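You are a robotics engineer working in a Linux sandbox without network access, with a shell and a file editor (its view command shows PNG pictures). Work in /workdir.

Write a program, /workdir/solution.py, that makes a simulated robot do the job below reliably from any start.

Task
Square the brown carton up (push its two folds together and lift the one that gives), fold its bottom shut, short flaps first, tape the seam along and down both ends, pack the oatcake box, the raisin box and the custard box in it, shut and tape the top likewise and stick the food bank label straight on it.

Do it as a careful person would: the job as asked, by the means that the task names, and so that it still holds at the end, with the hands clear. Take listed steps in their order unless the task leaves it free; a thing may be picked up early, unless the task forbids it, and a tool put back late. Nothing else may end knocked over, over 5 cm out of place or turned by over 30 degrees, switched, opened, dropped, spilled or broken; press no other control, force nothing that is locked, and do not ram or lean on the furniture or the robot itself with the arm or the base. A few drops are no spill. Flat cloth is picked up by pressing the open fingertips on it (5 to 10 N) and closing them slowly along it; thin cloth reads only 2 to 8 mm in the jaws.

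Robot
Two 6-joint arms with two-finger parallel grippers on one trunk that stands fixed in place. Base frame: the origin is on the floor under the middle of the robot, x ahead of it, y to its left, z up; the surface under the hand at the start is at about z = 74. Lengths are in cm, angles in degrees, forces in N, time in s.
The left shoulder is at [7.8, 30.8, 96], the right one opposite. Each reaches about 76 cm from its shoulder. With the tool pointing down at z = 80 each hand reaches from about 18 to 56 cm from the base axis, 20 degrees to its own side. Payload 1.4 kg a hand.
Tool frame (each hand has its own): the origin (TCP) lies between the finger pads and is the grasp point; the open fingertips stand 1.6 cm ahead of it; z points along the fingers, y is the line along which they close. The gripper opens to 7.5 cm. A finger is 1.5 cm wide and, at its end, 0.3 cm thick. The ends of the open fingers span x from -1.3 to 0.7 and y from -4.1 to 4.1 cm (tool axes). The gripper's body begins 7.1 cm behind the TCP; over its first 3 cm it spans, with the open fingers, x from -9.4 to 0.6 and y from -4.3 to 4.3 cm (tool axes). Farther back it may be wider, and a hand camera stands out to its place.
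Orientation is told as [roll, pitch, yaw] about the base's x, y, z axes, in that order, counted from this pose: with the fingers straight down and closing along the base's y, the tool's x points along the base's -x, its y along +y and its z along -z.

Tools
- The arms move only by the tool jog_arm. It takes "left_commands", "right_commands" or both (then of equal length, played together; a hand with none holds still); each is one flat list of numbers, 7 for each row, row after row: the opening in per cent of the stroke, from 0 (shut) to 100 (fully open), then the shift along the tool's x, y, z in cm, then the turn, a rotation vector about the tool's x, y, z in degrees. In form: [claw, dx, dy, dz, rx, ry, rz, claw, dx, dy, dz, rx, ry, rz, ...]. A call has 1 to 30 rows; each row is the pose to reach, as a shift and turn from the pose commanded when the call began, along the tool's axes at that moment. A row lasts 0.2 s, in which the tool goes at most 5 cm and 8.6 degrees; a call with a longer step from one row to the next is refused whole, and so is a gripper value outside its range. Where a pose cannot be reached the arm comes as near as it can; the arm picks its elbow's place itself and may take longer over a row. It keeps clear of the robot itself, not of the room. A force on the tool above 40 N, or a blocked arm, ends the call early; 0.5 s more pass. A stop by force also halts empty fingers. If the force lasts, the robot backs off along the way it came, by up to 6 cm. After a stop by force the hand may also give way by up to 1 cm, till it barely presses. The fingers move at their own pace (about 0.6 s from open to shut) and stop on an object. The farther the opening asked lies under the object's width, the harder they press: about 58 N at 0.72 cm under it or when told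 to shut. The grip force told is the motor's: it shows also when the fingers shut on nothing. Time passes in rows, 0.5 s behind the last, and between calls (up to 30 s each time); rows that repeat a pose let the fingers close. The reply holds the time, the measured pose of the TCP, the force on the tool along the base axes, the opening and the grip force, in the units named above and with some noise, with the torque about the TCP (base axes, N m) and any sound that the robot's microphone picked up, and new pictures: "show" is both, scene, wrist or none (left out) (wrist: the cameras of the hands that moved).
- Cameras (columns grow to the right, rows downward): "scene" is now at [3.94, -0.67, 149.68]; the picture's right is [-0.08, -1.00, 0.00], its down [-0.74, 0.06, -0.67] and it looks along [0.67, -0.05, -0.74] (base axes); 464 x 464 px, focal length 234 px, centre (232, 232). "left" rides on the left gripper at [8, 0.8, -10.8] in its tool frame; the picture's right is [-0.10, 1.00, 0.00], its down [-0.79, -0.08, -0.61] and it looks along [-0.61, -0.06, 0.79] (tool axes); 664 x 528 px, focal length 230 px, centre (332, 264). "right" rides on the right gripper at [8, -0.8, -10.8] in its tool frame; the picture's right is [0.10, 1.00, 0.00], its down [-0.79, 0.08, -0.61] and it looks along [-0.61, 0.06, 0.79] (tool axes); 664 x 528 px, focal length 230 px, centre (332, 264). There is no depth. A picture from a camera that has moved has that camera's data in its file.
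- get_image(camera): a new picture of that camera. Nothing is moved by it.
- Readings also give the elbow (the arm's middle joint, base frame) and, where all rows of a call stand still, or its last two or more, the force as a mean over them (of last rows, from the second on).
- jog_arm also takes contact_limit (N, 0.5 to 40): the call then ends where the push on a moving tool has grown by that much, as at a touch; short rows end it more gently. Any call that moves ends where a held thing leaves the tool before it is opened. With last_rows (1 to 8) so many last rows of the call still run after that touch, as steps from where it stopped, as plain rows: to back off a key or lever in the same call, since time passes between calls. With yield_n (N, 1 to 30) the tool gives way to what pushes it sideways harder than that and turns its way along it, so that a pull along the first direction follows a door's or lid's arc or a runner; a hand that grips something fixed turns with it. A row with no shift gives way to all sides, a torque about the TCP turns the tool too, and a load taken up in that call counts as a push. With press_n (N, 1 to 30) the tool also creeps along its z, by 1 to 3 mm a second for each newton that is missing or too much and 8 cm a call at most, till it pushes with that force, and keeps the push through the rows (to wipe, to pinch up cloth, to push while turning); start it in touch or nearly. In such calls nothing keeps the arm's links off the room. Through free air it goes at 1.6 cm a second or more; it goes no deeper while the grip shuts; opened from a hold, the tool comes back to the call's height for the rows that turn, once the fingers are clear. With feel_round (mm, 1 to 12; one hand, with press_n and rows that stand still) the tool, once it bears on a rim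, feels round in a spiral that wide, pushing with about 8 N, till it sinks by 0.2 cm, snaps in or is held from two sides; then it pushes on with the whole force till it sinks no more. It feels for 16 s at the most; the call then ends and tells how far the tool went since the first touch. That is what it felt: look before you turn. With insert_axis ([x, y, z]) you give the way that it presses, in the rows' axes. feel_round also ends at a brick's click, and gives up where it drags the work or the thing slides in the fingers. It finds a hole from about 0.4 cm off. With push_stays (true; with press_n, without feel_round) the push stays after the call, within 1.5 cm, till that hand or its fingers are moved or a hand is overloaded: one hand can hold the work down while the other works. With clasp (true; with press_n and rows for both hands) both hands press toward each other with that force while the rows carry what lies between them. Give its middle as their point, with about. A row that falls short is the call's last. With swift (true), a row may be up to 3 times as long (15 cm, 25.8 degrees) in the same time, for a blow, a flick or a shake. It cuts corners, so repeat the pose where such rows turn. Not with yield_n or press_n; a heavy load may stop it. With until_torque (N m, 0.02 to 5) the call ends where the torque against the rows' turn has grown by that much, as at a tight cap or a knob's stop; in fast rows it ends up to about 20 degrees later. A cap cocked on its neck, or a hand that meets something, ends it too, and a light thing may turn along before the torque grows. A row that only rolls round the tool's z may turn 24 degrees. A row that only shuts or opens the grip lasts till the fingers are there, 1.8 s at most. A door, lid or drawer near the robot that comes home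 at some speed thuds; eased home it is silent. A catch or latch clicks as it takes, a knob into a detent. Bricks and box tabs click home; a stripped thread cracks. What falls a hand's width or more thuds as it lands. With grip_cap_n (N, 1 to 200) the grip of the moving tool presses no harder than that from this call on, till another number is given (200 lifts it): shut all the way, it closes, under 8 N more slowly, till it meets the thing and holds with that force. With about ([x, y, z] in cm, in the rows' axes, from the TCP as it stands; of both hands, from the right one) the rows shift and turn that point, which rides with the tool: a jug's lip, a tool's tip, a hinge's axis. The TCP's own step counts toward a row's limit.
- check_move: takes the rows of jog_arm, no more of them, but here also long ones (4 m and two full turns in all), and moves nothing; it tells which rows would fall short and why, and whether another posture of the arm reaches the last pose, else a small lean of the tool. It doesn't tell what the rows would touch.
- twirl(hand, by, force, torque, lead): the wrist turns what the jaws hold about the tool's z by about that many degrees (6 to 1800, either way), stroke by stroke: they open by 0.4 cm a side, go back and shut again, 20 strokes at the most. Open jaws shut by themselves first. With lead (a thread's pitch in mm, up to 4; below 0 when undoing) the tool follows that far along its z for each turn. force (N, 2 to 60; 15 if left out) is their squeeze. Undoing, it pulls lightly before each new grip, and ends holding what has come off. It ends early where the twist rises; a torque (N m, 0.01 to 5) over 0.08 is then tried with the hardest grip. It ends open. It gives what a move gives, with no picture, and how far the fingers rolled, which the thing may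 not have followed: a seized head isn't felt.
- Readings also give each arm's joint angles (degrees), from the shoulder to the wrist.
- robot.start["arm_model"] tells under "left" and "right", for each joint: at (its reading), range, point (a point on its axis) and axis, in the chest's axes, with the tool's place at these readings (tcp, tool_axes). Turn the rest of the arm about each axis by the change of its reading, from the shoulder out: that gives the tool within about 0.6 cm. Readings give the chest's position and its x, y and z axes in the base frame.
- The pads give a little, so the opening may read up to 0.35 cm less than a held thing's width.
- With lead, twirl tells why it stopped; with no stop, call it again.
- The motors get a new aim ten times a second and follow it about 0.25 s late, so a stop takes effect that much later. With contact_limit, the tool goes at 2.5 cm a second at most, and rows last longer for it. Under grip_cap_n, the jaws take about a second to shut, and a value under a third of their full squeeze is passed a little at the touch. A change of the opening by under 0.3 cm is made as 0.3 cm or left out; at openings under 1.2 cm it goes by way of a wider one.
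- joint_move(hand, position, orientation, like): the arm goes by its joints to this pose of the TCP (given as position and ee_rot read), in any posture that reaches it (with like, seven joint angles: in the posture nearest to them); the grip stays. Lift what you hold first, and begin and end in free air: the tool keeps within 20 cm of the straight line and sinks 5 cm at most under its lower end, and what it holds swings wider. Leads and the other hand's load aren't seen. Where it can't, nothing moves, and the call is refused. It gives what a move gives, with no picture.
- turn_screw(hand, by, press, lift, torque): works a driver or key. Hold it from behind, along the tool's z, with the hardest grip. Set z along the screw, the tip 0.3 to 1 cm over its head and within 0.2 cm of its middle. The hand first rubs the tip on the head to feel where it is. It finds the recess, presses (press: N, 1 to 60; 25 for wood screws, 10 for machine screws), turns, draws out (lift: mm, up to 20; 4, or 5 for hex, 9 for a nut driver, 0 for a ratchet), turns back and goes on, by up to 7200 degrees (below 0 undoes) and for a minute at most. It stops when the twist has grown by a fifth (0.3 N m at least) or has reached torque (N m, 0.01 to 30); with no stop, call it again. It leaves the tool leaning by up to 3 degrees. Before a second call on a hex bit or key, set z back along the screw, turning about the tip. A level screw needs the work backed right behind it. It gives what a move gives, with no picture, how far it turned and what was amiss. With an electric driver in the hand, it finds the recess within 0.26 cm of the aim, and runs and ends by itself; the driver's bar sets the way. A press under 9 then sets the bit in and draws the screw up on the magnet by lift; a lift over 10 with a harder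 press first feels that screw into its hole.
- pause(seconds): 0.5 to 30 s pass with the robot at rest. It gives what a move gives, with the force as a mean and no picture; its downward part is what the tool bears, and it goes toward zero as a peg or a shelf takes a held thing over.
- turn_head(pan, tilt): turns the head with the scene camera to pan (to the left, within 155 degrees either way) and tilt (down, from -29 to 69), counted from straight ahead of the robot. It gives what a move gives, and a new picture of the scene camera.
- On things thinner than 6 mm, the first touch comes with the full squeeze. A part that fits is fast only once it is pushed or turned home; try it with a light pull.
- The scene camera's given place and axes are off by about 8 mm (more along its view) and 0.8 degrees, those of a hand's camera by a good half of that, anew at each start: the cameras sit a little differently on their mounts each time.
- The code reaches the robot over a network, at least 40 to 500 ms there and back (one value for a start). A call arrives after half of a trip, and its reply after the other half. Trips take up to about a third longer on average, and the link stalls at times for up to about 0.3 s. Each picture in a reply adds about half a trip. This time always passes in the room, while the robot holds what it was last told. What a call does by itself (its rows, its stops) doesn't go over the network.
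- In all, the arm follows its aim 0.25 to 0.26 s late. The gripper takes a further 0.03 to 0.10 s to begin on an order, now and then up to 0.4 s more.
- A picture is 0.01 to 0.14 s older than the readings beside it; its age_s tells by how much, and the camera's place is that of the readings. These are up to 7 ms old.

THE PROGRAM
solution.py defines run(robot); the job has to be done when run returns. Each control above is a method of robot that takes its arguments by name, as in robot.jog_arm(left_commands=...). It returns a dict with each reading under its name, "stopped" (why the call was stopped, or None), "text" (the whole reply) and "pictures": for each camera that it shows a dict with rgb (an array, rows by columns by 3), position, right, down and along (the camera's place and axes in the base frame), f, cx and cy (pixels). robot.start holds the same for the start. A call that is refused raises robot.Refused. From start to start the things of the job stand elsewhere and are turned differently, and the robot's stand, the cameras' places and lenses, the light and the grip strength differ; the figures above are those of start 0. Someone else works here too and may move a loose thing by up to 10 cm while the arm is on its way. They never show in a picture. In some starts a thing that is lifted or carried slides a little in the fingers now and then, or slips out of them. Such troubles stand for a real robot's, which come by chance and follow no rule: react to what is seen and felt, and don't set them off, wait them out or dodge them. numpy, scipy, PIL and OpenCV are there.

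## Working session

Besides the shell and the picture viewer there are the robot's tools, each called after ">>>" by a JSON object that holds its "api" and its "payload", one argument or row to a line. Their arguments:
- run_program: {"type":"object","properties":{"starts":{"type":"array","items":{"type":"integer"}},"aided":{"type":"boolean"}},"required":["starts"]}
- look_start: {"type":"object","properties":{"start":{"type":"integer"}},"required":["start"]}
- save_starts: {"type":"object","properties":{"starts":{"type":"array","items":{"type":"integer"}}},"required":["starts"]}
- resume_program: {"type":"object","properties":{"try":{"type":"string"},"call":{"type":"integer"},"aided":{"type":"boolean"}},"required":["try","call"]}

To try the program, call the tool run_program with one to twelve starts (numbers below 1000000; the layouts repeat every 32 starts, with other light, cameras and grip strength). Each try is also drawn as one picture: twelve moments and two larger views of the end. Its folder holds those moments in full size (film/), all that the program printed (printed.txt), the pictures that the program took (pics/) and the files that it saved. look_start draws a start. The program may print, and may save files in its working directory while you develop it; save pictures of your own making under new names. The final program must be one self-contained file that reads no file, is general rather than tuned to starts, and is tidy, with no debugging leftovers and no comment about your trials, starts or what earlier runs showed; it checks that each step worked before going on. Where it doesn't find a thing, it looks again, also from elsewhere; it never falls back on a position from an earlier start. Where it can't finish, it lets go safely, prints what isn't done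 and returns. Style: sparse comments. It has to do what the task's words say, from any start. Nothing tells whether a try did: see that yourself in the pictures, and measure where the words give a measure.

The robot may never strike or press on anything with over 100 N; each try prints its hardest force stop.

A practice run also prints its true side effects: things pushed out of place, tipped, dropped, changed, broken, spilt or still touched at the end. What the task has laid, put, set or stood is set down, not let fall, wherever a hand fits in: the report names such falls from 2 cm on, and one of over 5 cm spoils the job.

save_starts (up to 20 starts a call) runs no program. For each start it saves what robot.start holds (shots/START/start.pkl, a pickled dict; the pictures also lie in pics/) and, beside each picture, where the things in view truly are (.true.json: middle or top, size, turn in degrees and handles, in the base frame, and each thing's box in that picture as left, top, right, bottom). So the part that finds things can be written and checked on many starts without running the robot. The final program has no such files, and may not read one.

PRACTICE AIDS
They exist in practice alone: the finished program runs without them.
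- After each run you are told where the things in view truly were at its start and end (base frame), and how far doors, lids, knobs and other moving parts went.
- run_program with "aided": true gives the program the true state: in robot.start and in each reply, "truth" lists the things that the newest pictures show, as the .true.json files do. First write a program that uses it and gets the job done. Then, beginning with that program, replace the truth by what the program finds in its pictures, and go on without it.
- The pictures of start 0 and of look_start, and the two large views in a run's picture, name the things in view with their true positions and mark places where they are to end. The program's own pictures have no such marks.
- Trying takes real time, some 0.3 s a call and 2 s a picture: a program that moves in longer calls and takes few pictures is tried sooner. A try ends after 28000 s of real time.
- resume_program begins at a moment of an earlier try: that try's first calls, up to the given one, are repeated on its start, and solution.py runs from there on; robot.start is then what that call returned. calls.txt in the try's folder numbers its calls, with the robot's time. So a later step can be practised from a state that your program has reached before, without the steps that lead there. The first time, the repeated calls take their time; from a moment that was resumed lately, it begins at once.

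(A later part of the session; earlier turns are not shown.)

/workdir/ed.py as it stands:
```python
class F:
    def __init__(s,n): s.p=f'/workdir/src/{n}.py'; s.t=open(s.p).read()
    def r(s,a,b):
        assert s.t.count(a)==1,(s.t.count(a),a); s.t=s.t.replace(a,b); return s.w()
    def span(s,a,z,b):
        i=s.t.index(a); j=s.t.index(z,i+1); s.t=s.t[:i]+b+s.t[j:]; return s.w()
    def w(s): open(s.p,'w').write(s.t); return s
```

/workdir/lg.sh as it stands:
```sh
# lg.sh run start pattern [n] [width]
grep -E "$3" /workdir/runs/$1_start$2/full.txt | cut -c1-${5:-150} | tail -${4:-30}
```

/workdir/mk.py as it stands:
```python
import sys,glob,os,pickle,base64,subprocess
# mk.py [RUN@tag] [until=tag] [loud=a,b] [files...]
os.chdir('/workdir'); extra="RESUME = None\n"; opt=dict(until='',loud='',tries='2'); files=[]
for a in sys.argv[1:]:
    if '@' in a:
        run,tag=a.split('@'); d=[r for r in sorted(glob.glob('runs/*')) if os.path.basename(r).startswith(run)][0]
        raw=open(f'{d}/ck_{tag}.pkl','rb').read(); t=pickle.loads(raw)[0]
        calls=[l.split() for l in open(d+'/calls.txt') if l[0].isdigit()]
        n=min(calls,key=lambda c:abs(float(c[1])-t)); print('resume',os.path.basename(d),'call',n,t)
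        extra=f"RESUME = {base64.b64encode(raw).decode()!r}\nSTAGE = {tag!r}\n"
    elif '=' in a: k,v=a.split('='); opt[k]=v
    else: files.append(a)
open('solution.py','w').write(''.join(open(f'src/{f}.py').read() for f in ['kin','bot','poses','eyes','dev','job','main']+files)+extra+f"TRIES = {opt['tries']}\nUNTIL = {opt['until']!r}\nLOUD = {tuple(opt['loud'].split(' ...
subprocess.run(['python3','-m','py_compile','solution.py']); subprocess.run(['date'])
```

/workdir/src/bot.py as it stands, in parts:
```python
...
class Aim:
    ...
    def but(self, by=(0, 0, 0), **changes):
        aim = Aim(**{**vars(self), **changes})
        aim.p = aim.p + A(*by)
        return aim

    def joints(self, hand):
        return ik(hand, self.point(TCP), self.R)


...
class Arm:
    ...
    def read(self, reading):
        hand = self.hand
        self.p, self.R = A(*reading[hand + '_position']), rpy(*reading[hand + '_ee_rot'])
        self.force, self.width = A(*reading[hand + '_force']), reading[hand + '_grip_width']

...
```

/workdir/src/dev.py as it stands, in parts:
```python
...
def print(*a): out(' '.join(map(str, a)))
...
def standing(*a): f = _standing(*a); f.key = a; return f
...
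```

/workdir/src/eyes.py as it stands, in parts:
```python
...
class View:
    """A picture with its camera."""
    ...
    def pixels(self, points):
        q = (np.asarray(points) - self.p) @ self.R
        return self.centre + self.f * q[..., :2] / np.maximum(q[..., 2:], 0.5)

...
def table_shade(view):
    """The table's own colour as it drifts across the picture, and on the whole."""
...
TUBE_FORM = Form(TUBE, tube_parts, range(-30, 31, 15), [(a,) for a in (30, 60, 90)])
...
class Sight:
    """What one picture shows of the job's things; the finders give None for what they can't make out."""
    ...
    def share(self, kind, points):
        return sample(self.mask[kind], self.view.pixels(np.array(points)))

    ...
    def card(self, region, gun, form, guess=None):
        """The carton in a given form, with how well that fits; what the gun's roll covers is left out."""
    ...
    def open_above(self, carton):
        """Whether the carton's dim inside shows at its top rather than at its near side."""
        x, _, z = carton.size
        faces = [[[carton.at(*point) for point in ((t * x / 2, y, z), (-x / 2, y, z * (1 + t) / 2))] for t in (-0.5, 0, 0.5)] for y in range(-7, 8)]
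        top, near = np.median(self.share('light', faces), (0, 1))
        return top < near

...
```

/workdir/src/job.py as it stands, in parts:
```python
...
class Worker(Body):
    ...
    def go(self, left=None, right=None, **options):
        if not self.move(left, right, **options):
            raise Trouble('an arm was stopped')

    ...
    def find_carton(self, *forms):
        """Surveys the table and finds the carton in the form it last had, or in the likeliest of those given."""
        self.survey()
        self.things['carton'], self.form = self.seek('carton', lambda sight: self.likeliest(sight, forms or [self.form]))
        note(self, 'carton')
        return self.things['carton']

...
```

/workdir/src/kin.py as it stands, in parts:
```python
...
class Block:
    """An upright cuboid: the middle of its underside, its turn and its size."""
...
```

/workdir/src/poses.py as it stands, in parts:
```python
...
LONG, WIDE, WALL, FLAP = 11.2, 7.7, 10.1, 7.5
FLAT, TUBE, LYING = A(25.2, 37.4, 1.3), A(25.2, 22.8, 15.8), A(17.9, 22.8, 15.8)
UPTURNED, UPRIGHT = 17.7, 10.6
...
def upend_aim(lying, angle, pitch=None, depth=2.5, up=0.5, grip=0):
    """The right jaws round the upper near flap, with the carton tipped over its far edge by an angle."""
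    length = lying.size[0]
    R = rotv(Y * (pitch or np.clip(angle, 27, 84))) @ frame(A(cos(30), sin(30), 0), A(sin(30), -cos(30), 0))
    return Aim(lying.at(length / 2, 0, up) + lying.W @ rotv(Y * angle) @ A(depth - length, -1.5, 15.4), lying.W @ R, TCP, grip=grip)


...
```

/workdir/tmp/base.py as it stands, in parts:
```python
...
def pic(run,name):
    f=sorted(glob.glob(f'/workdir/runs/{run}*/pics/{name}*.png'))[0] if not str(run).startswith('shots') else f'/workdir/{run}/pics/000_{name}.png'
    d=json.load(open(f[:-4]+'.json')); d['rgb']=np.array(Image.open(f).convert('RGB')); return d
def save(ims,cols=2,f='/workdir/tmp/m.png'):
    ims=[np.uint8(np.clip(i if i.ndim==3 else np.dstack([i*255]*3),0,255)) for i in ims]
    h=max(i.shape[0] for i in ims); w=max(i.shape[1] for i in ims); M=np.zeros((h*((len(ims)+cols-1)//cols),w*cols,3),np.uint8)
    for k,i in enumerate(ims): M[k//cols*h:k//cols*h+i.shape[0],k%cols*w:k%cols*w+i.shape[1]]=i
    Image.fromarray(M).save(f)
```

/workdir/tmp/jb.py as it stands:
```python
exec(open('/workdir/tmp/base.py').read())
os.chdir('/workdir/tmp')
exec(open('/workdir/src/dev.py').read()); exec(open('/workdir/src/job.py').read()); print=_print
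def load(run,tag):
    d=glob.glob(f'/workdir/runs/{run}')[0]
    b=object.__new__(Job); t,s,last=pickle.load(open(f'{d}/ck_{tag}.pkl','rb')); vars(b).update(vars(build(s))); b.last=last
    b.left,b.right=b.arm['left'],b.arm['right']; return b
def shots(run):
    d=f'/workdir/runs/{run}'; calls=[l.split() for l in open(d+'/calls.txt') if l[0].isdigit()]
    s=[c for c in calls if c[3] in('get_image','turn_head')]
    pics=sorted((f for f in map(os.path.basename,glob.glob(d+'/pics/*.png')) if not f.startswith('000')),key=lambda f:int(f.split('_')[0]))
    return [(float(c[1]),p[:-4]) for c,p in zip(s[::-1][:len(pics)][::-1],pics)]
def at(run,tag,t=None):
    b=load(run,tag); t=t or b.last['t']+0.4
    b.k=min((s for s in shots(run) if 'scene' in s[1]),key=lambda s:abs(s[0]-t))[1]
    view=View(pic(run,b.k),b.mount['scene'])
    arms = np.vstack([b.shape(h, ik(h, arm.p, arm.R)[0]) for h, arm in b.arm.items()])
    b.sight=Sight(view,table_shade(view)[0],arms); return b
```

>>> {"api": "resume_program", "payload": {
  "try": "108_start17",
  "call": 63,
  "aided": true
}}

```text
start 17: the program ran to its end; ended at 265 s after 57 calls; force stops 0; side effects: none; picture: runs/118_start17/film.png
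truly, at the start (base frame, cm): brown carton middle [32.6, -13.0, 74.2], turned -89.0 degrees; oatcake box middle [25.5, 7.2, 76.0], turned -102.0 degrees; brown carton inside top [28.1, -13.1, 81.8], turned -89.0 degrees; raisin box middle [37.7, 6.2, 75.8], turned -94.0 degrees; custard box middle [53.7, 10.7, 76.1], turned 171.0 degrees; food bank label middle [54.4, -7.9, 81.5], turned -88.0 degrees; brown carton left wall middle [32.5, -9.5, 74.8], turned to 2.0 degrees (shut 90.0, open 0.0); brown carton left bottom flap middle [24.0, -9.6, 74.8], turned to 0.0 degrees (shut 90.0, open 0.0); brown carton front bottom flap middle [23.7, -13.1, 74.2], turned to 0.0 degrees (shut 90.0, open 0.0); brown carton back wall middle [32.8, -28.0, 75.1], turned to 178.0 degrees (shut 90.0, open 0.0); brown carton back bottom flap middle [24.0, -28.1, 75.1], turned to 0.0 degrees (shut 90.0, open 0.0); brown carton left top flap middle [41.0, -9.3, 74.8], turned to 0.0 degrees (shut 90.0, open 0.0); brown carton front top flap middle [41.5, -12.8, 74.2], turned to 0.0 degrees (shut 90.0, open 0.0); brown carton back top flap middle [41.7, -27.8, 75.1], turned to 0.0 degrees (shut 90.0, open 0.0); label feeder middle [57.0, -7.8, 77.7], turned -88.0 degrees
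truly, at the end (base frame, cm): oatcake box middle [31.5, 31.7, 76.0], turned 3.0 degrees; raisin box middle [43.1, 39.0, 75.8], turned -87.0 degrees; custard box middle [31.2, 39.9, 76.1], turned -177.0 degrees; red tape gun middle [42.3, -56.1, 76.9], turned 12.0 degrees
truly, parts that move: brown carton left wall turns from 90 (shut) to 0 (open) degrees: 2 at the start, 2 to 132.5 on the way, 71.8 at the end; brown carton left bottom flap turns from 90 (shut) to 0 (open) degrees: 0 at the start, -3.7 to 6.6 on the way, -1.2 at the end; brown carton front bottom flap turns from 90 (shut) to 0 (open) degrees: 0 at the start, -2.1 to 0.1 on the way, -0 at the end; brown carton back wall turns from 90 (shut) to 0 (open) degrees: 178 at the start, 47.5 to 178 on the way, 108.2 at the end; brown carton back bottom flap turns from 90 (shut) to 0 (open) degrees: 0 at the start, -5.2 to 2.6 on the way, 1.4 at the end; brown carton left top flap turns from 90 (shut) to 0 (open) degrees: 0 at the start, 0 to 0 on the way, -0 at the end; brown carton front top flap turns from 90 (shut) to 0 (open) degrees: 0 at the start, 0 to 3.9 on the way, 0.6 at the end; brown carton back top flap turns from 90 (shut) to 0 (open) degrees: 0 at the start, 0 to 0.5 on the way, 0.5 at the end
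[carton t106] [32.6 -20.5] 1.50 h1.3 a2 fit0.99 
[lay t106] [41. -16. 74.] 0 0.61 -3.95 
[carton t130] [41.7 -16. ] 0.00 h1.3 a0 fit0.99 
[lay t130] [40. -6. 74.] -10 0.56 -3.27 
[carton t152] [39.9 -6.3] -8.60 h1.3 a-9 fit1.00 
[lay t152] [40. -6. 74.] -10 0.55 0.40 
[pin t174] 0.46 0.25 Le[-0.5 0.1 -0.1] Re[-0.  0.  1.1] lw=2
  ! t176 left hand out of reach, approached as far as the arm can: row 6 (row 6: the arm would meet the robot's body; short by 0.8 cm and 1.0 degrees)
[pinned t176] [3.  -0.5 -19. ] Le[-0.9 0.4 -0.3] Re[0. -0.  1.1] lw=2
[carton t176] [40.2 -6.6] -9.00 h1.3 a-9 fit0.99 Le[-0.9 0.4 -0.3] Re[0. -0.  1.1] lw=2
[under t179] -1.02 Le[-0.9 0.4 -0.3] Re[-0.2 -1. -0.1] lw=2
[raised t184] Le[0.  0.3 -0.1] Re[-0.3 -0.4 -0.8] fbf=-2 lbf=7 lw=51
[carton t184] [42.9 2.2] -3.70 h15.8 a53 fit0.99 Le[0.  0.3 -0.1] Re[-0.3 -0.4 -0.8] fbf=-2 lbf=7 lw=51
[bent t189] 139 Le[0.8 0.8 -0.1] Re[-1.1 1.6 0.2] lw=132
[carton t201] [43.8 4.4] 1.50 h15.8 a113 fit0.98 Le[0.8 0.8 -0.1] Re[-0.4 -0.1 -0.3] lbf=-4 lw=115
[carton t213] [43.8 5.2] 1.50 h15.8 a93 fit1.00 lw=96
[carton t213] [43.8 5.4] 1.50 h15.8 a92 fit0.99 lw=96
[pinched t227] 0.32 Re[0. 0.1 0.2] bbf=-5 ftf=4 lw=85 rtf=-4
[stood t233] Re[0.3 0.2 0.7] bbf=3 lw=85 rtf=-4
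[carried t235] Re[-0.  0.2 -0.6] lw=76 rtf=-4
[carton t246] [39.7 2.2] 0.70 h25.2 a1 fit0.96 lw=79
[carton t246] [44.7 6.8] 2.60 h15.8 a67 fit0.92 lw=79
stand_up: the carton has moved
[carton t260] [42.1 8.4] -22.50 h15.8 a135 fit0.92 lw=72
[carton t260] [36.8 11. ] -23.60 h25.2 a-24 fit0.90 lw=72
END upend 260.3
```

```bash
cd /workdir && ls runs/118_start17/pics | grep png; python3 m.py 4 118/17/film/02 118/17/film/05 118/17/film/06 118/17/film/07 118/17/film/08 118/17/film/09 118/17/film/10 118/17/film/11; cat m.py
```

```text
082_scene.png
083_scene.png
086_scene.png
092_scene.png
095_scene.png
101_scene.png
104_scene.png
111_scene.png
114_scene.png
119_scene.png
125_scene.png
126_scene.png
128_scene.png
139_scene.png
140_scene.png
142_scene.png
145_scene.png
146_scene.png
147_scene.png
148_scene.png
(2560, 800)
import sys,glob,os
from PIL import Image, ImageDraw
# m.py cols run/start/pic[:crop[:scale]] ...   pic: prefix in pics, or film/NN, or -k_cam (k-th last of a camera)
ims=[]; cols=int(sys.argv[1])
for a in sys.argv[2:]:
    p=a.split(':'); run,st,name=p[0].split('/',2); d=f'/workdir/runs/{run}_start{st}'
    if name.startswith('-'): k,cam=name.split('_'); fs=[sorted(glob.glob(f'{d}/pics/*{cam}.png'),key=lambda f:int(os.path.basename(f).split('_')[0]))[int(k)]]
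    else: fs=sorted(glob.glob(f'{d}/pics/{name}*.png') or glob.glob(f'{d}/{name}*.png'))
    for f in fs:
        im=Image.open(f).convert('RGB')
        if len(p)>1 and p[1]: im=im.crop(tuple(map(int,p[1].split(','))))
        if len(p)>2: k=float(p[2]); im=im.resize((int(im.width*k),int(im.height*k)),Image.LANCZOS)
        ImageDraw.Draw(im).text((3,3),st+'/'+os.path.basename(f)[:-4],fill=(255,255,0)); ims.append(im)
w=max(i.width for i in ims);h=max(i.height for i in ims)
M=Image.new('RGB',(w*min(cols,len(ims)),h*((len(ims)+cols-1)//cols)))
for k,im in enumerate(ims): M.paste(im,((k%cols)*w,(k//cols)*h))
M.save('/workdir/tmp/m.png'); print(M.size)
```

View /workdir/tmp/m.png

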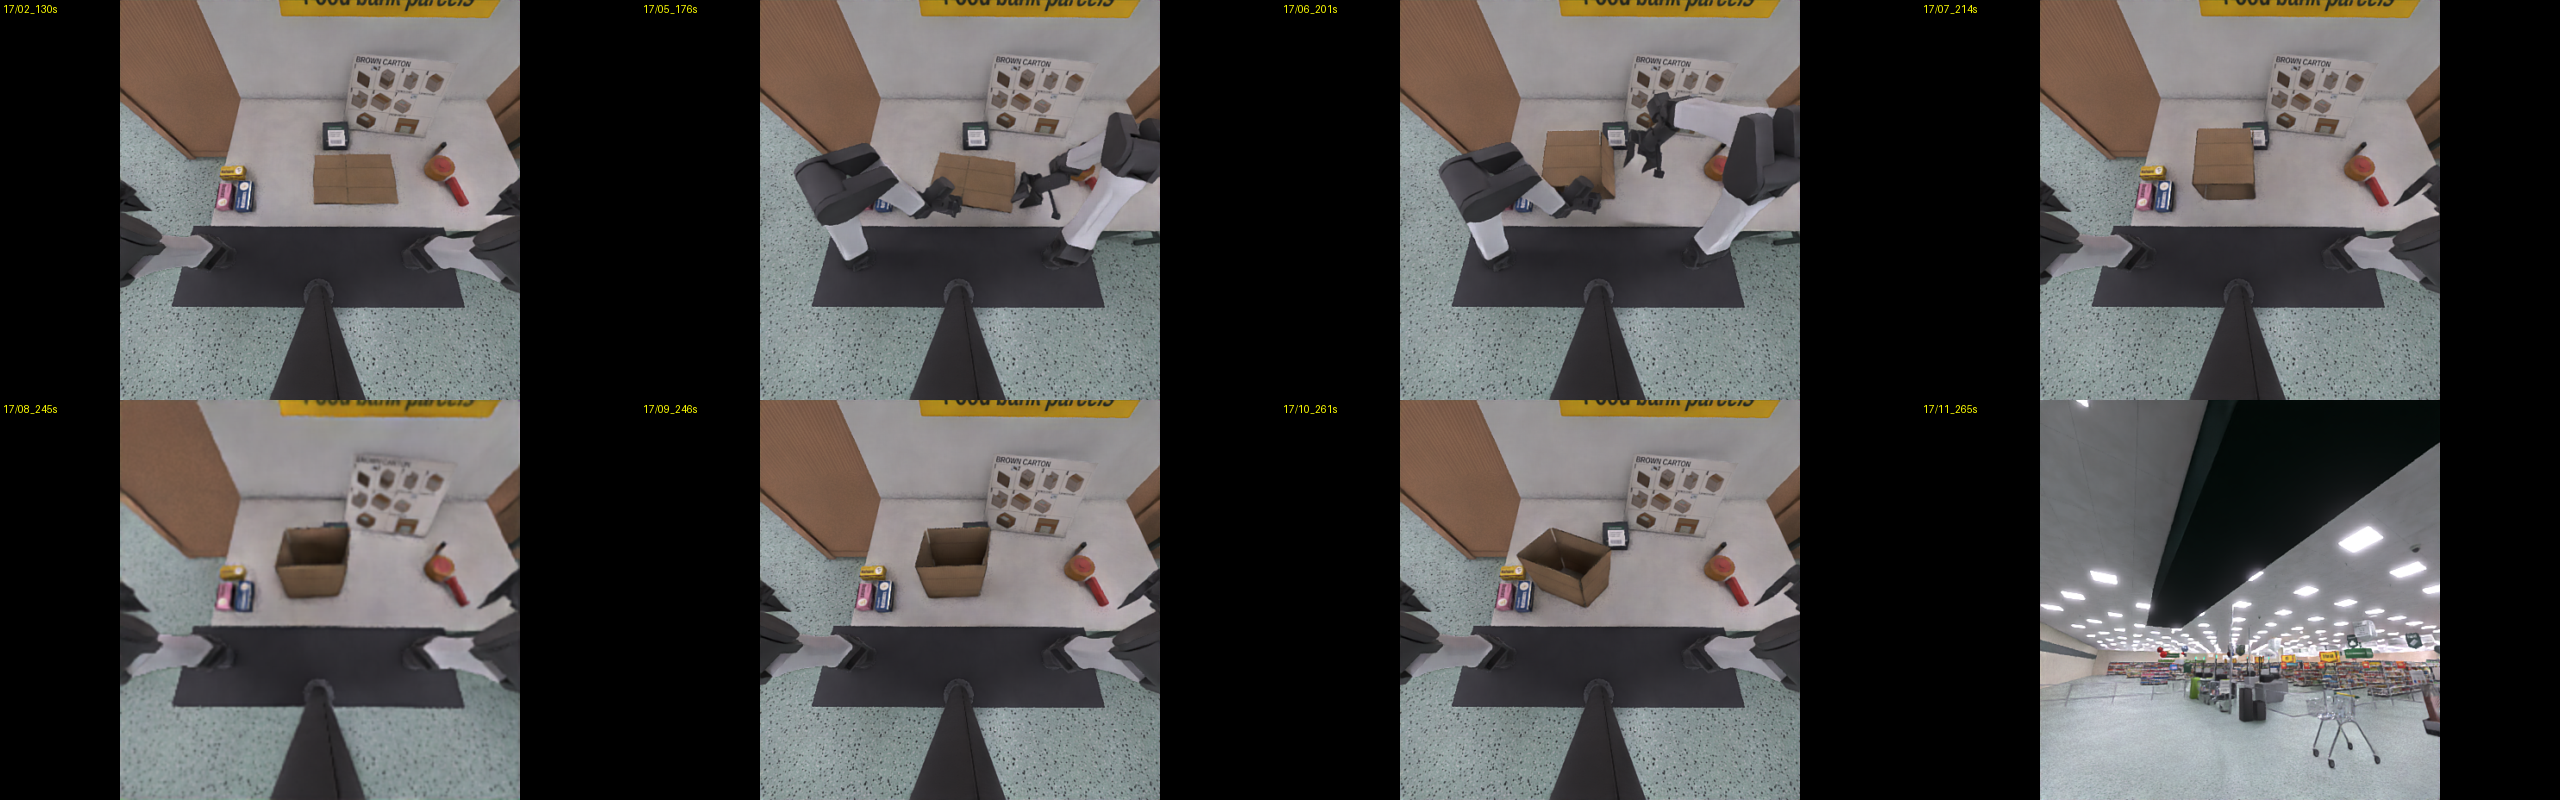

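```bash
cd /workdir && cat > tmp/t8.py <<'E'
exec(open('/workdir/tmp/jb.py').read())
b=load('118_start17','square'); print(shots('118_start17'))
v=View(pic('118_start17','139'),b.mount['scene']); s=Sight(v,table_shade(v)[0])
ims=[]
for f in (standing(UPTURNED,0,0,0),TUBE_FORM):
    c=s.card(b.top,b.things['gun'],f); x,_,z=c.size
    faces = [[[c.at(*point) for point in ((t * x / 2, y, z), (-x / 2, y, z * (1 + t) / 2))] for t in (-0.5, 0, 0.5)] for y in range(-7, 8)]
    print(c.foot,c.fit,np.round(np.median(s.share('light',faces),0),2).tolist())
    im=cv2.resize(v.rgb,None,fx=4,fy=4)
    for p in v.pixels(np.array(faces)).reshape(-1,2): cv2.circle(im,tuple(np.int32((p+0.5)*4)),2,(0,255,0),-1)
    ims.append(im[500:1100,600:1200])
save(ims)
E
python3 tmp/t8.py
```

```text
[(106.1, '082_scene'), (106.4, '083_scene'), (118.1, '086_scene'), (129.8, '092_scene'), (141.1, '095_scene'), (152.6, '101_scene'), (165.0, '104_scene'), (175.7, '111_scene'), (183.7, '114_scene'), (200.8, '119_scene'), (213.0, '125_scene'), (213.6, '126_scene'), (220.0, '128_scene'), (245.6, '139_scene'), (246.2, '140_scene'), (252.3, '142_scene'), (260.6, '145_scene'), (261.2, '146_scene'), (261.8, '147_scene'), (264.8, '148_scene')]
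[39.7  2.2 74. ] 0.9605346912794398 [[0.699999988079071, 1.4800000190734863], [0.9800000190734863, 1.649999976158142], [1.309999942779541, 1.75]]
[44.7  6.9 74. ] 0.920441442925383 [[0.75, 1.409999966621399], [0.8899999856948853, 1.5399999618530273], [1.25, 1.649999976158142]]
```

View /workdir/tmp/m.png

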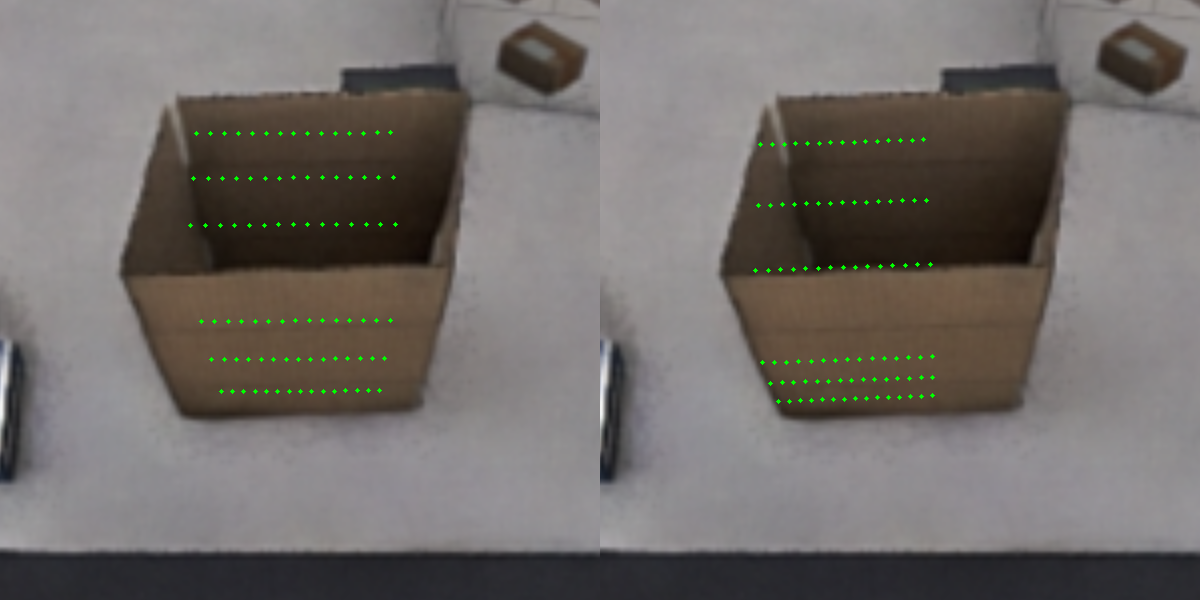

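```bash
cd /workdir && python3 - <<'E'
from ed import F
F('job').r("""            right = upright if self.sight.open_above(self.find_carton(form, upright)) else form
""","""            carton = self.find_carton(form, upright)
            right = upright if self.sight.open_above(carton) else form
""")
E
cat > tmp/t8.py <<'E'
exec(open('/workdir/tmp/jb.py').read())
for size in (TUBE,LYING):
 for x,y in product((37,41.6),(-18,-1,6)):
    g=Block((x-size[0]/2-WIDE,y,74),0,size)
    print(x,y,[[round(float(upend_aim(g,90,p,up=u).joints('right')[1]),1) for p in (84,88,92)] for u in (2.6,4,5)])
E
python3 tmp/t8.py; for s in 2 5 8 17 18 21 25 26 29 30 31 14; do echo $s; ./lg.sh 108 $s 'stood|carried|== (upend|upright)' 6 100; done 2>&1 | head -70
```

```text
37 -18 [[18.0, 12.0, 5.8], [14.7, 8.6, 2.2], [12.2, 6.0, -0.5]]
37 -1 [[12.3, 8.5, 4.7], [9.9, 6.1, 2.4], [8.1, 4.3, 0.3]]
37 6 [[3.0, -3.9, -14.2], [0.8, -14.2, -14.2], [-7.0, -14.2, -14.2]]
41.6 -18 [[12.0, 4.5, -4.1], [8.2, 0.2, -9.6], [5.3, -3.2, -15.2]]
41.6 -1 [[1.9, -14.2, -14.2], [-2.1, -14.2, -14.2], [-14.2, -14.2, -14.2]]
41.6 6 [[-14.2, -14.2, -14.3], [-14.2, -14.2, -16.4], [-14.2, -14.2, -17.9]]
37 -18 [[34.3, 28.5, 22.6], [31.3, 25.5, 19.5], [29.1, 23.3, 17.3]]
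37 -1 [[23.4, 19.4, 15.4], [21.5, 17.5, 13.5], [20.1, 16.1, 12.1]]
37 6 [[13.4, 9.6, 5.9], [11.6, 7.9, 4.2], [10.2, 6.5, 2.9]]
41.6 -18 [[23.5, 18.8, 14.3], [21.5, 16.9, 12.2], [20.0, 15.5, 9.8]]
41.6 -1 [[12.3, 8.0, 3.9], [10.5, 6.3, 2.1], [9.1, 5.0, 0.9]]
41.6 6 [[2.9, -9.1, -14.2], [1.2, -14.2, -14.2], [-0.1, -14.2, -14.2]]
2
5
[stood t196] Re[0.7 0. 0.9] bbf=8 ftf=3 lw=89
[carried t198] Re[-0.3 -0.1 0.1] bbf=5 ftf=2 lw=100
== upend 207.0
8
[stood t186] Re[-0.3 -0.5 -0.1] bbf=3 lw=89
[carried t187] Re[-0.3 -0.2 -0.8] bbf=2 lw=82
== upend 196.4
[stood t550] Re[-0.5 -0.2 -0.1] btf=4 lw=88
[carried t551] Re[-0.2 0. -0.3] lw=88
== upright 560.2
17
18
21
[stood t173] Re[-0.2 -0.1 -0.1] lw=89
[carried t175] Re[-0.1 -0.1 -0.4] bbf=-2 lw=89
== upend 184.5
[stood t650] Re[-0.1 -0.3 -0.1] lbf=91 lw=87
[carried t652] Re[0.1 -0.3 -0.7] lbf=91 lw=87
== upright 661.0
25
[stood t303] Re[-0.2 -0.3 -0.1] lw=85
[carried t305] Re[-0.1 -0. -0.2] bbf=-2 lw=85
== upend 315.3
[stood t767] Re[-0.1 -0.3 -0. ] lbf=95 lw=88
[carried t768] Re[-0.1 -0.3 -0.2] btf=-2 lbf=95 lw=88
== upright 778.6
26
[stood t246] Re[-0.3 -0. -0.2] bbf=4 lw=87
[carried t248] Re[-0.2 -0. -0.1] lw=87
== upend 258.2
29
[stood t186] Re[0.1 -0.2 -0.2] bbf=-2 lw=80
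[carried t188] Re[-0.  0. -0.1] bbf=-2 lw=80
== upend 197.9
30
[carried t166] Re[-0.2 -0.1 0. ] lw=89
== upend 189.1
[stood t596] Re[-0.4 -0.1 0.1] btf=3 lw=91
[carried t597] Re[-0.2 -0. -0.2] lw=91
[stood t651] Re[-0.3 -0.2 0.2] btf=3 lw=91
[carried t652] Re[0. -0. -0.5] btf=2 lw=91
31
[stood t204] Re[-0.2 -0. -0.2] lw=84
[carried t208] Re[0. -0. -0.1] bbf=-2 lw=84
== upend 217.9
14
grep: /workdir/runs/108_start14/full.txt: No such file or directory
```

```bash
cd /workdir && python3 - <<'E'
from ed import F
F('job').r("""        self.go(right=[upend_aim(near, 90, up=2.6), upend_aim(goal, 90, up=2.6)], step=1.2, turn=3)
""","""        start, end = (upend_aim(place, 90, up=2.6) for place in (near, goal))
        self.go(right=[start, end.but(Y * np.clip(end.p[1] - start.p[1], -2, 2)), end], step=1.2, turn=3)
""")
E
python3 mk.py tries=4
```

```text
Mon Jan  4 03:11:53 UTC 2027
```

>>> {"api": "run_program", "payload": {
  "starts": [1,2,4,9,12,17,20,22,25,26,29,30],
  "aided": true
}}

```text
start 1: the program ran to its end; ended at 1388 s after 712 calls; force stops 0; side effects: none; picture: runs/119_start1/film.png
truly, at the start (base frame, cm): brown carton middle [52.0, -22.5, 74.2], turned -90.0 degrees; oatcake box middle [39.8, 3.3, 76.0], turned 114.0 degrees; brown carton inside top [47.5, -22.5, 81.8], turned -90.0 degrees; raisin box middle [51.0, 0.0, 75.8], turned -94.0 degrees; custard box middle [62.3, -0.7, 76.1], turned -52.0 degrees; food bank label middle [74.0, -10.0, 81.5], turned -90.0 degrees; brown carton left bottom flap middle [43.5, -19.0, 74.8], turned to 0.0 degrees (shut 90.0, open 0.0); brown carton front bottom flap middle [43.1, -22.5, 74.2], turned to 0.0 degrees (shut 90.0, open 0.0); brown carton back bottom flap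 middle [43.1, -37.5, 75.1], turned to 0.0 degrees (shut 90.0, open 0.0); brown carton left wall middle [52.0, -19.0, 74.8], turned to 2.0 degrees (shut 90.0, open 0.0); brown carton back wall middle [52.0, -37.5, 75.1], turned to 178.0 degrees (shut 90.0, open 0.0); brown carton left top flap middle [60.5, -19.0, 74.8], turned to 0.0 degrees (shut 90.0, open 0.0); brown carton front top flap middle [60.9, -22.5, 74.2], turned to 0.0 degrees (shut 90.0, open 0.0); brown carton back top flap middle [60.9, -37.5, 75.1], turned to 0.0 degrees (shut 90.0, open 0.0)
truly, at the end (base frame, cm): brown carton middle [47.5, 0.1, 79.2], turned -84.0 degrees; oatcake box middle [43.6, 1.6, 76.7], turned -81.0 degrees; raisin box middle [36.2, -0.4, 76.5], turned 96.0 degrees; custard box middle [40.6, 0.2, 80.8], turned -174.0 degrees; food bank label middle [41.8, 0.6, 84.5], turned 6.0 degrees
truly, parts that move: brown carton left bottom flap turns from 90 (shut) to 0 (open) degrees: 0 at the start, 0 to 162.3 on the way, 89.7 at the end; brown carton front bottom flap turns from 90 (shut) to 0 (open) degrees: 0 at the start, -1.5 to 90.7 on the way, 90 at the end; brown carton back bottom flap turns from 90 (shut) to 0 (open) degrees: 0 at the start, -3 to 90.7 on the way, 90 at the end; brown carton left wall turns from 90 (shut) to 0 (open) degrees: 2 at the start, 2 to 135 on the way, 88.9 at the end; brown carton back wall turns from 90 (shut) to 0 (open) degrees: 178 at the start, 45 to 178 on the way, 91.1 at the end; brown carton left top flap turns from 90 (shut) to 0 (open) degrees: 0 at the start, -0.8 to 96.7 on the way, 90 at the end; brown carton front top flap turns from 90 (shut) to 0 (open) degrees: 0 at the start, -1.3 to 90.3 on the way, 90.3 at the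 end; brown carton back top flap turns from 90 (shut) to 0 (open) degrees: 0 at the start, -2.5 to 90.3 on the way, 90.1 at the end
square_up: the fold did not come up
stick_label: the label is not in the hand
stick_label: the label is not in the hand
  ! t1378 right hand out of reach, approached as far as the arm can: row 1 (row 1: the arm can't take that pose from this posture; short by 0.0 cm and 3.0 degrees)
END stow 1383.4

start 2: the program ran to its end; ended at 1281 s after 704 calls; force stops 0; side effects: none; picture: runs/119_start2/film.png
truly, at the start (base frame, cm): brown carton middle [37.0, -12.5, 74.2], turned -90.0 degrees; oatcake box middle [26.3, 6.2, 76.0], turned -99.0 degrees; brown carton inside top [32.5, -12.5, 81.8], turned -90.0 degrees; raisin box middle [37.3, 6.3, 75.8], turned 72.0 degrees; custard box middle [48.2, 11.4, 76.1], turned -106.0 degrees; food bank label middle [59.0, 0.0, 81.5], turned -90.0 degrees; brown carton left bottom flap middle [28.5, -9.0, 74.8], turned to 0.0 degrees (shut 90.0, open 0.0); brown carton front bottom flap middle [28.1, -12.5, 74.2], turned to 0.0 degrees (shut 90.0, open 0.0); brown carton left wall middle [37.0, -9.0, 74.8], turned to 2.0 degrees (shut 90.0, open 0.0); brown carton back bottom flap middle [28.1, -27.5, 75.1], turned to 0.0 degrees (shut 90.0, open 0.0); brown carton back wall middle [37.0, -27.5, 75.1], turned to 178.0 degrees (shut 90.0, open 0.0); brown carton left top flap middle [45.5, -9.0, 74.8], turned to 0.0 degrees (shut 90.0, open 0.0); brown carton front top flap middle [45.9, -12.5, 74.2], turned to 0.0 degrees (shut 90.0, open 0.0); brown carton back top flap middle [45.9, -27.5, 75.1], turned to 0.0 degrees (shut 90.0, open 0.0); label feeder middle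 [61.6, 0.0, 77.7], turned -90.0 degrees; red tape gun middle [43.4, -49.6, 76.9], turned 10.0 degrees
truly, at the end (base frame, cm): brown carton middle [47.5, -1.2, 79.2], turned -92.0 degrees; food bank label middle [42.5, -1.3, 84.6], turned 176.0 degrees; red tape gun middle [43.3, -49.9, 76.9], turned 10.0 degrees
truly, parts that move: brown carton left bottom flap turns from 90 (shut) to 0 (open) degrees: 0 at the start, 0 to 162.8 on the way, 89.7 at the end; brown carton front bottom flap turns from 90 (shut) to 0 (open) degrees: 0 at the start, -3.3 to 90.5 on the way, 90 at the end; brown carton left wall turns from 90 (shut) to 0 (open) degrees: 2 at the start, 2 to 135 on the way, 87.4 at the end; brown carton back bottom flap turns from 90 (shut) to 0 (open) degrees: 0 at the start, -5.1 to 90.4 on the way, 90 at the end; brown carton back wall turns from 90 (shut) to 0 (open) degrees: 178 at the start, 45 to 178 on the way, 92.6 at the end; brown carton left top flap turns from 90 (shut) to 0 (open) degrees: 0 at the start, -2.1 to 96.8 on the way, 89.7 at the end; brown carton front top flap turns from 90 (shut) to 0 (open) degrees: 0 at the start, -1.6 to 90.3 on the way, 90 at the end; brown carton back top flap turns from 90 (shut) to 0 (open) degrees: 0 at the start, -3.8 to 90.3 on the way, 89.6 at the end
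  ! t1155 stopped in row 4 (right hand): the held thing left the tool; the commanded pose is now the measured one
stick_label: the label is not in the hand
END stow 1277.3

start 4: the program ran to its end; ended at 79 s after 45 calls; force stops 0; side effects: none; picture: runs/119_start4/film.png
truly, at the start (base frame, cm): brown carton middle [41.4, -18.0, 74.2], turned -84.0 degrees; oatcake box middle [39.7, 10.4, 76.0], turned -120.0 degrees; brown carton inside top [36.9, -18.4, 81.8], turned -84.0 degrees; raisin box middle [51.1, 4.8, 75.8], turned 99.0 degrees; custard box middle [63.1, 7.4, 76.1], turned -34.0 degrees; food bank label middle [70.2, -11.2, 81.5], turned -64.0 degrees; brown carton front bottom flap middle [32.5, -18.9, 74.2], turned to 0.0 degrees (shut 90.0, open 0.0); brown carton left wall middle [41.0, -14.5, 74.8], turned to 2.0 degrees (shut 90.0, open 0.0); brown carton left bottom flap middle [32.6, -15.3, 74.8], turned to 0.0 degrees (shut 90.0, open 0.0); brown carton back wall middle [42.8, -32.9, 75.1], turned to 178.0 degrees (shut 90.0, open 0.0); brown carton back bottom flap middle [34.0, -33.8, 75.1], turned to 0.0 degrees (shut 90.0, open 0.0); brown carton front top flap middle [50.2, -17.1, 74.2], turned to 0.0 degrees (shut 90.0, open 0.0); brown carton left top flap middle [49.5, -13.7, 74.8], turned to 0.0 degrees (shut 90.0, open 0.0); brown carton back top flap middle [51.6, -32.1, 75.1], turned to 0.0 degrees (shut 90.0, open 0.0); label feeder middle [72.5, -10.1, 77.7], turned -64.0 degrees
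truly, at the end (base frame, cm): brown carton middle [41.4, -18.0, 74.2], turned -84.0 degrees; raisin box middle [51.1, 4.8, 75.8], turned 99.0 degrees; custard box middle [63.1, 7.4, 76.1], turned -34.0 degrees; food bank label middle [70.2, -11.2, 81.5], turned -64.0 degrees; label feeder middle [72.5, -10.1, 77.7], turned -64.0 degrees; brown carton left top flap middle [49.5, -13.7, 74.8], turned to 0.0 degrees (shut 90.0, open 0.0); brown carton front top flap middle [50.2, -17.1, 74.2], turned to 0.0 degrees (shut 90.0, open 0.0); brown carton left wall middle [41.0, -14.5, 74.8], turned to 2.0 degrees (shut 90.0, open 0.0); brown carton right bottom flap middle [34.7, -37.2, 74.4], turned to -0.0 degrees (shut 90.0, open 0.0); brown carton back bottom flap middle [34.0, -33.8, 75.1], turned to 0.0 degrees (shut 90.0, open 0.0); brown carton left bottom flap middle [32.6, -15.3, 74.8], turned to 0.0 degrees (shut 90.0, open 0.0); brown carton back wall middle [42.8, -32.9, 75.1], turned to 178.0 degrees (shut 90.0, open 0.0); brown carton front bottom flap middle [32.5, -18.9, 74.2], turned to 0.0 degrees (shut 90.0, open 0.0); brown carton back top flap middle [51.6, -32.1, 75.1], turned to 0.0 degrees (shut 90.0, open 0.0)
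truly, parts that move: brown carton front bottom flap turns from 90 (shut) to 0 (open) degrees: 0 at the start, 0 to 0 on the way, 0 at the end; brown carton left wall turns from 90 (shut) to 0 (open) degrees: 2 at the start, 2 to 2 on the way, 2 at the end; brown carton left bottom flap turns from 90 (shut) to 0 (open) degrees: 0 at the start, 0 to 0 on the way, 0 at the end; brown carton back wall turns from 90 (shut) to 0 (open) degrees: 178 at the start, 178 to 178 on the way, 178 at the end; brown carton back bottom flap turns from 90 (shut) to 0 (open) degrees: 0 at the start, 0 to 0 on the way, 0 at the end; brown carton front top flap turns from 90 (shut) to 0 (open) degrees: 0 at the start, 0 to 0 on the way, 0 at the end; brown carton left top flap turns from 90 (shut) to 0 (open) degrees: 0 at the start, 0 to 0 on the way, 0 at the end; brown carton back top flap turns from 90 (shut) to 0 (open) degrees: 0 at the start, 0 to 0 on the way, 0 at the end
clear_table: the custard box has moved
clear_table: the custard box has moved
clear_table: the custard box has moved
clear_table: the custard box has moved
TROUBLE clear the custard box has moved 75.6
END clear 75.6

start 9: the program ran to its end; ended at 1338 s after 729 calls; force stops 0; side effects: none; picture: runs/119_start9/film.png
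truly, at the start (base frame, cm): brown carton middle [45.9, -16.8, 74.2], turned -54.0 degrees; oatcake box middle [30.3, 14.3, 76.0], turned -58.0 degrees; brown carton inside top [42.3, -19.4, 81.8], turned -54.0 degrees; raisin box middle [44.6, 18.2, 75.8], turned -12.0 degrees; custard box middle [52.9, 5.4, 76.1], turned 50.0 degrees; food bank label middle [66.7, 3.3, 81.5], turned -73.0 degrees; brown carton left bottom flap middle [37.0, -19.0, 74.8], turned to 0.0 degrees (shut 90.0, open 0.0); brown carton front bottom flap middle [38.8, -22.0, 74.2], turned to 0.0 degrees (shut 90.0, open 0.0); brown carton left wall middle [43.9, -13.9, 74.8], turned to 2.0 degrees (shut 90.0, open 0.0); brown carton back bottom flap middle [47.6, -34.1, 75.1], turned to 0.0 degrees (shut 90.0, open 0.0); brown carton left top flap middle [50.7, -8.9, 74.8], turned to 0.0 degrees (shut 90.0, open 0.0); brown carton back wall middle [54.8, -28.9, 75.1], turned to 178.0 degrees (shut 90.0, open 0.0); brown carton front top flap middle [53.1, -11.5, 74.2], turned to 0.0 degrees (shut 90.0, open 0.0); brown carton back top flap middle [62.0, -23.6, 75.1], turned to 0.0 degrees (shut 90.0, open 0.0); red tape gun middle [52.9, -52.0, 76.9], turned 24.0 degrees; label feeder middle [69.2, 4.1, 77.7], turned -73.0 degrees
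truly, at the end (base frame, cm): brown carton middle [47.8, -1.0, 79.2], turned -90.0 degrees; oatcake box middle [43.8, 1.7, 76.7], turned -87.0 degrees; raisin box middle [36.3, 0.3, 76.4], turned 89.0 degrees; custard box middle [40.9, 0.3, 80.7], turned 176.0 degrees; food bank label middle [42.7, -1.4, 84.5], turned -3.0 degrees
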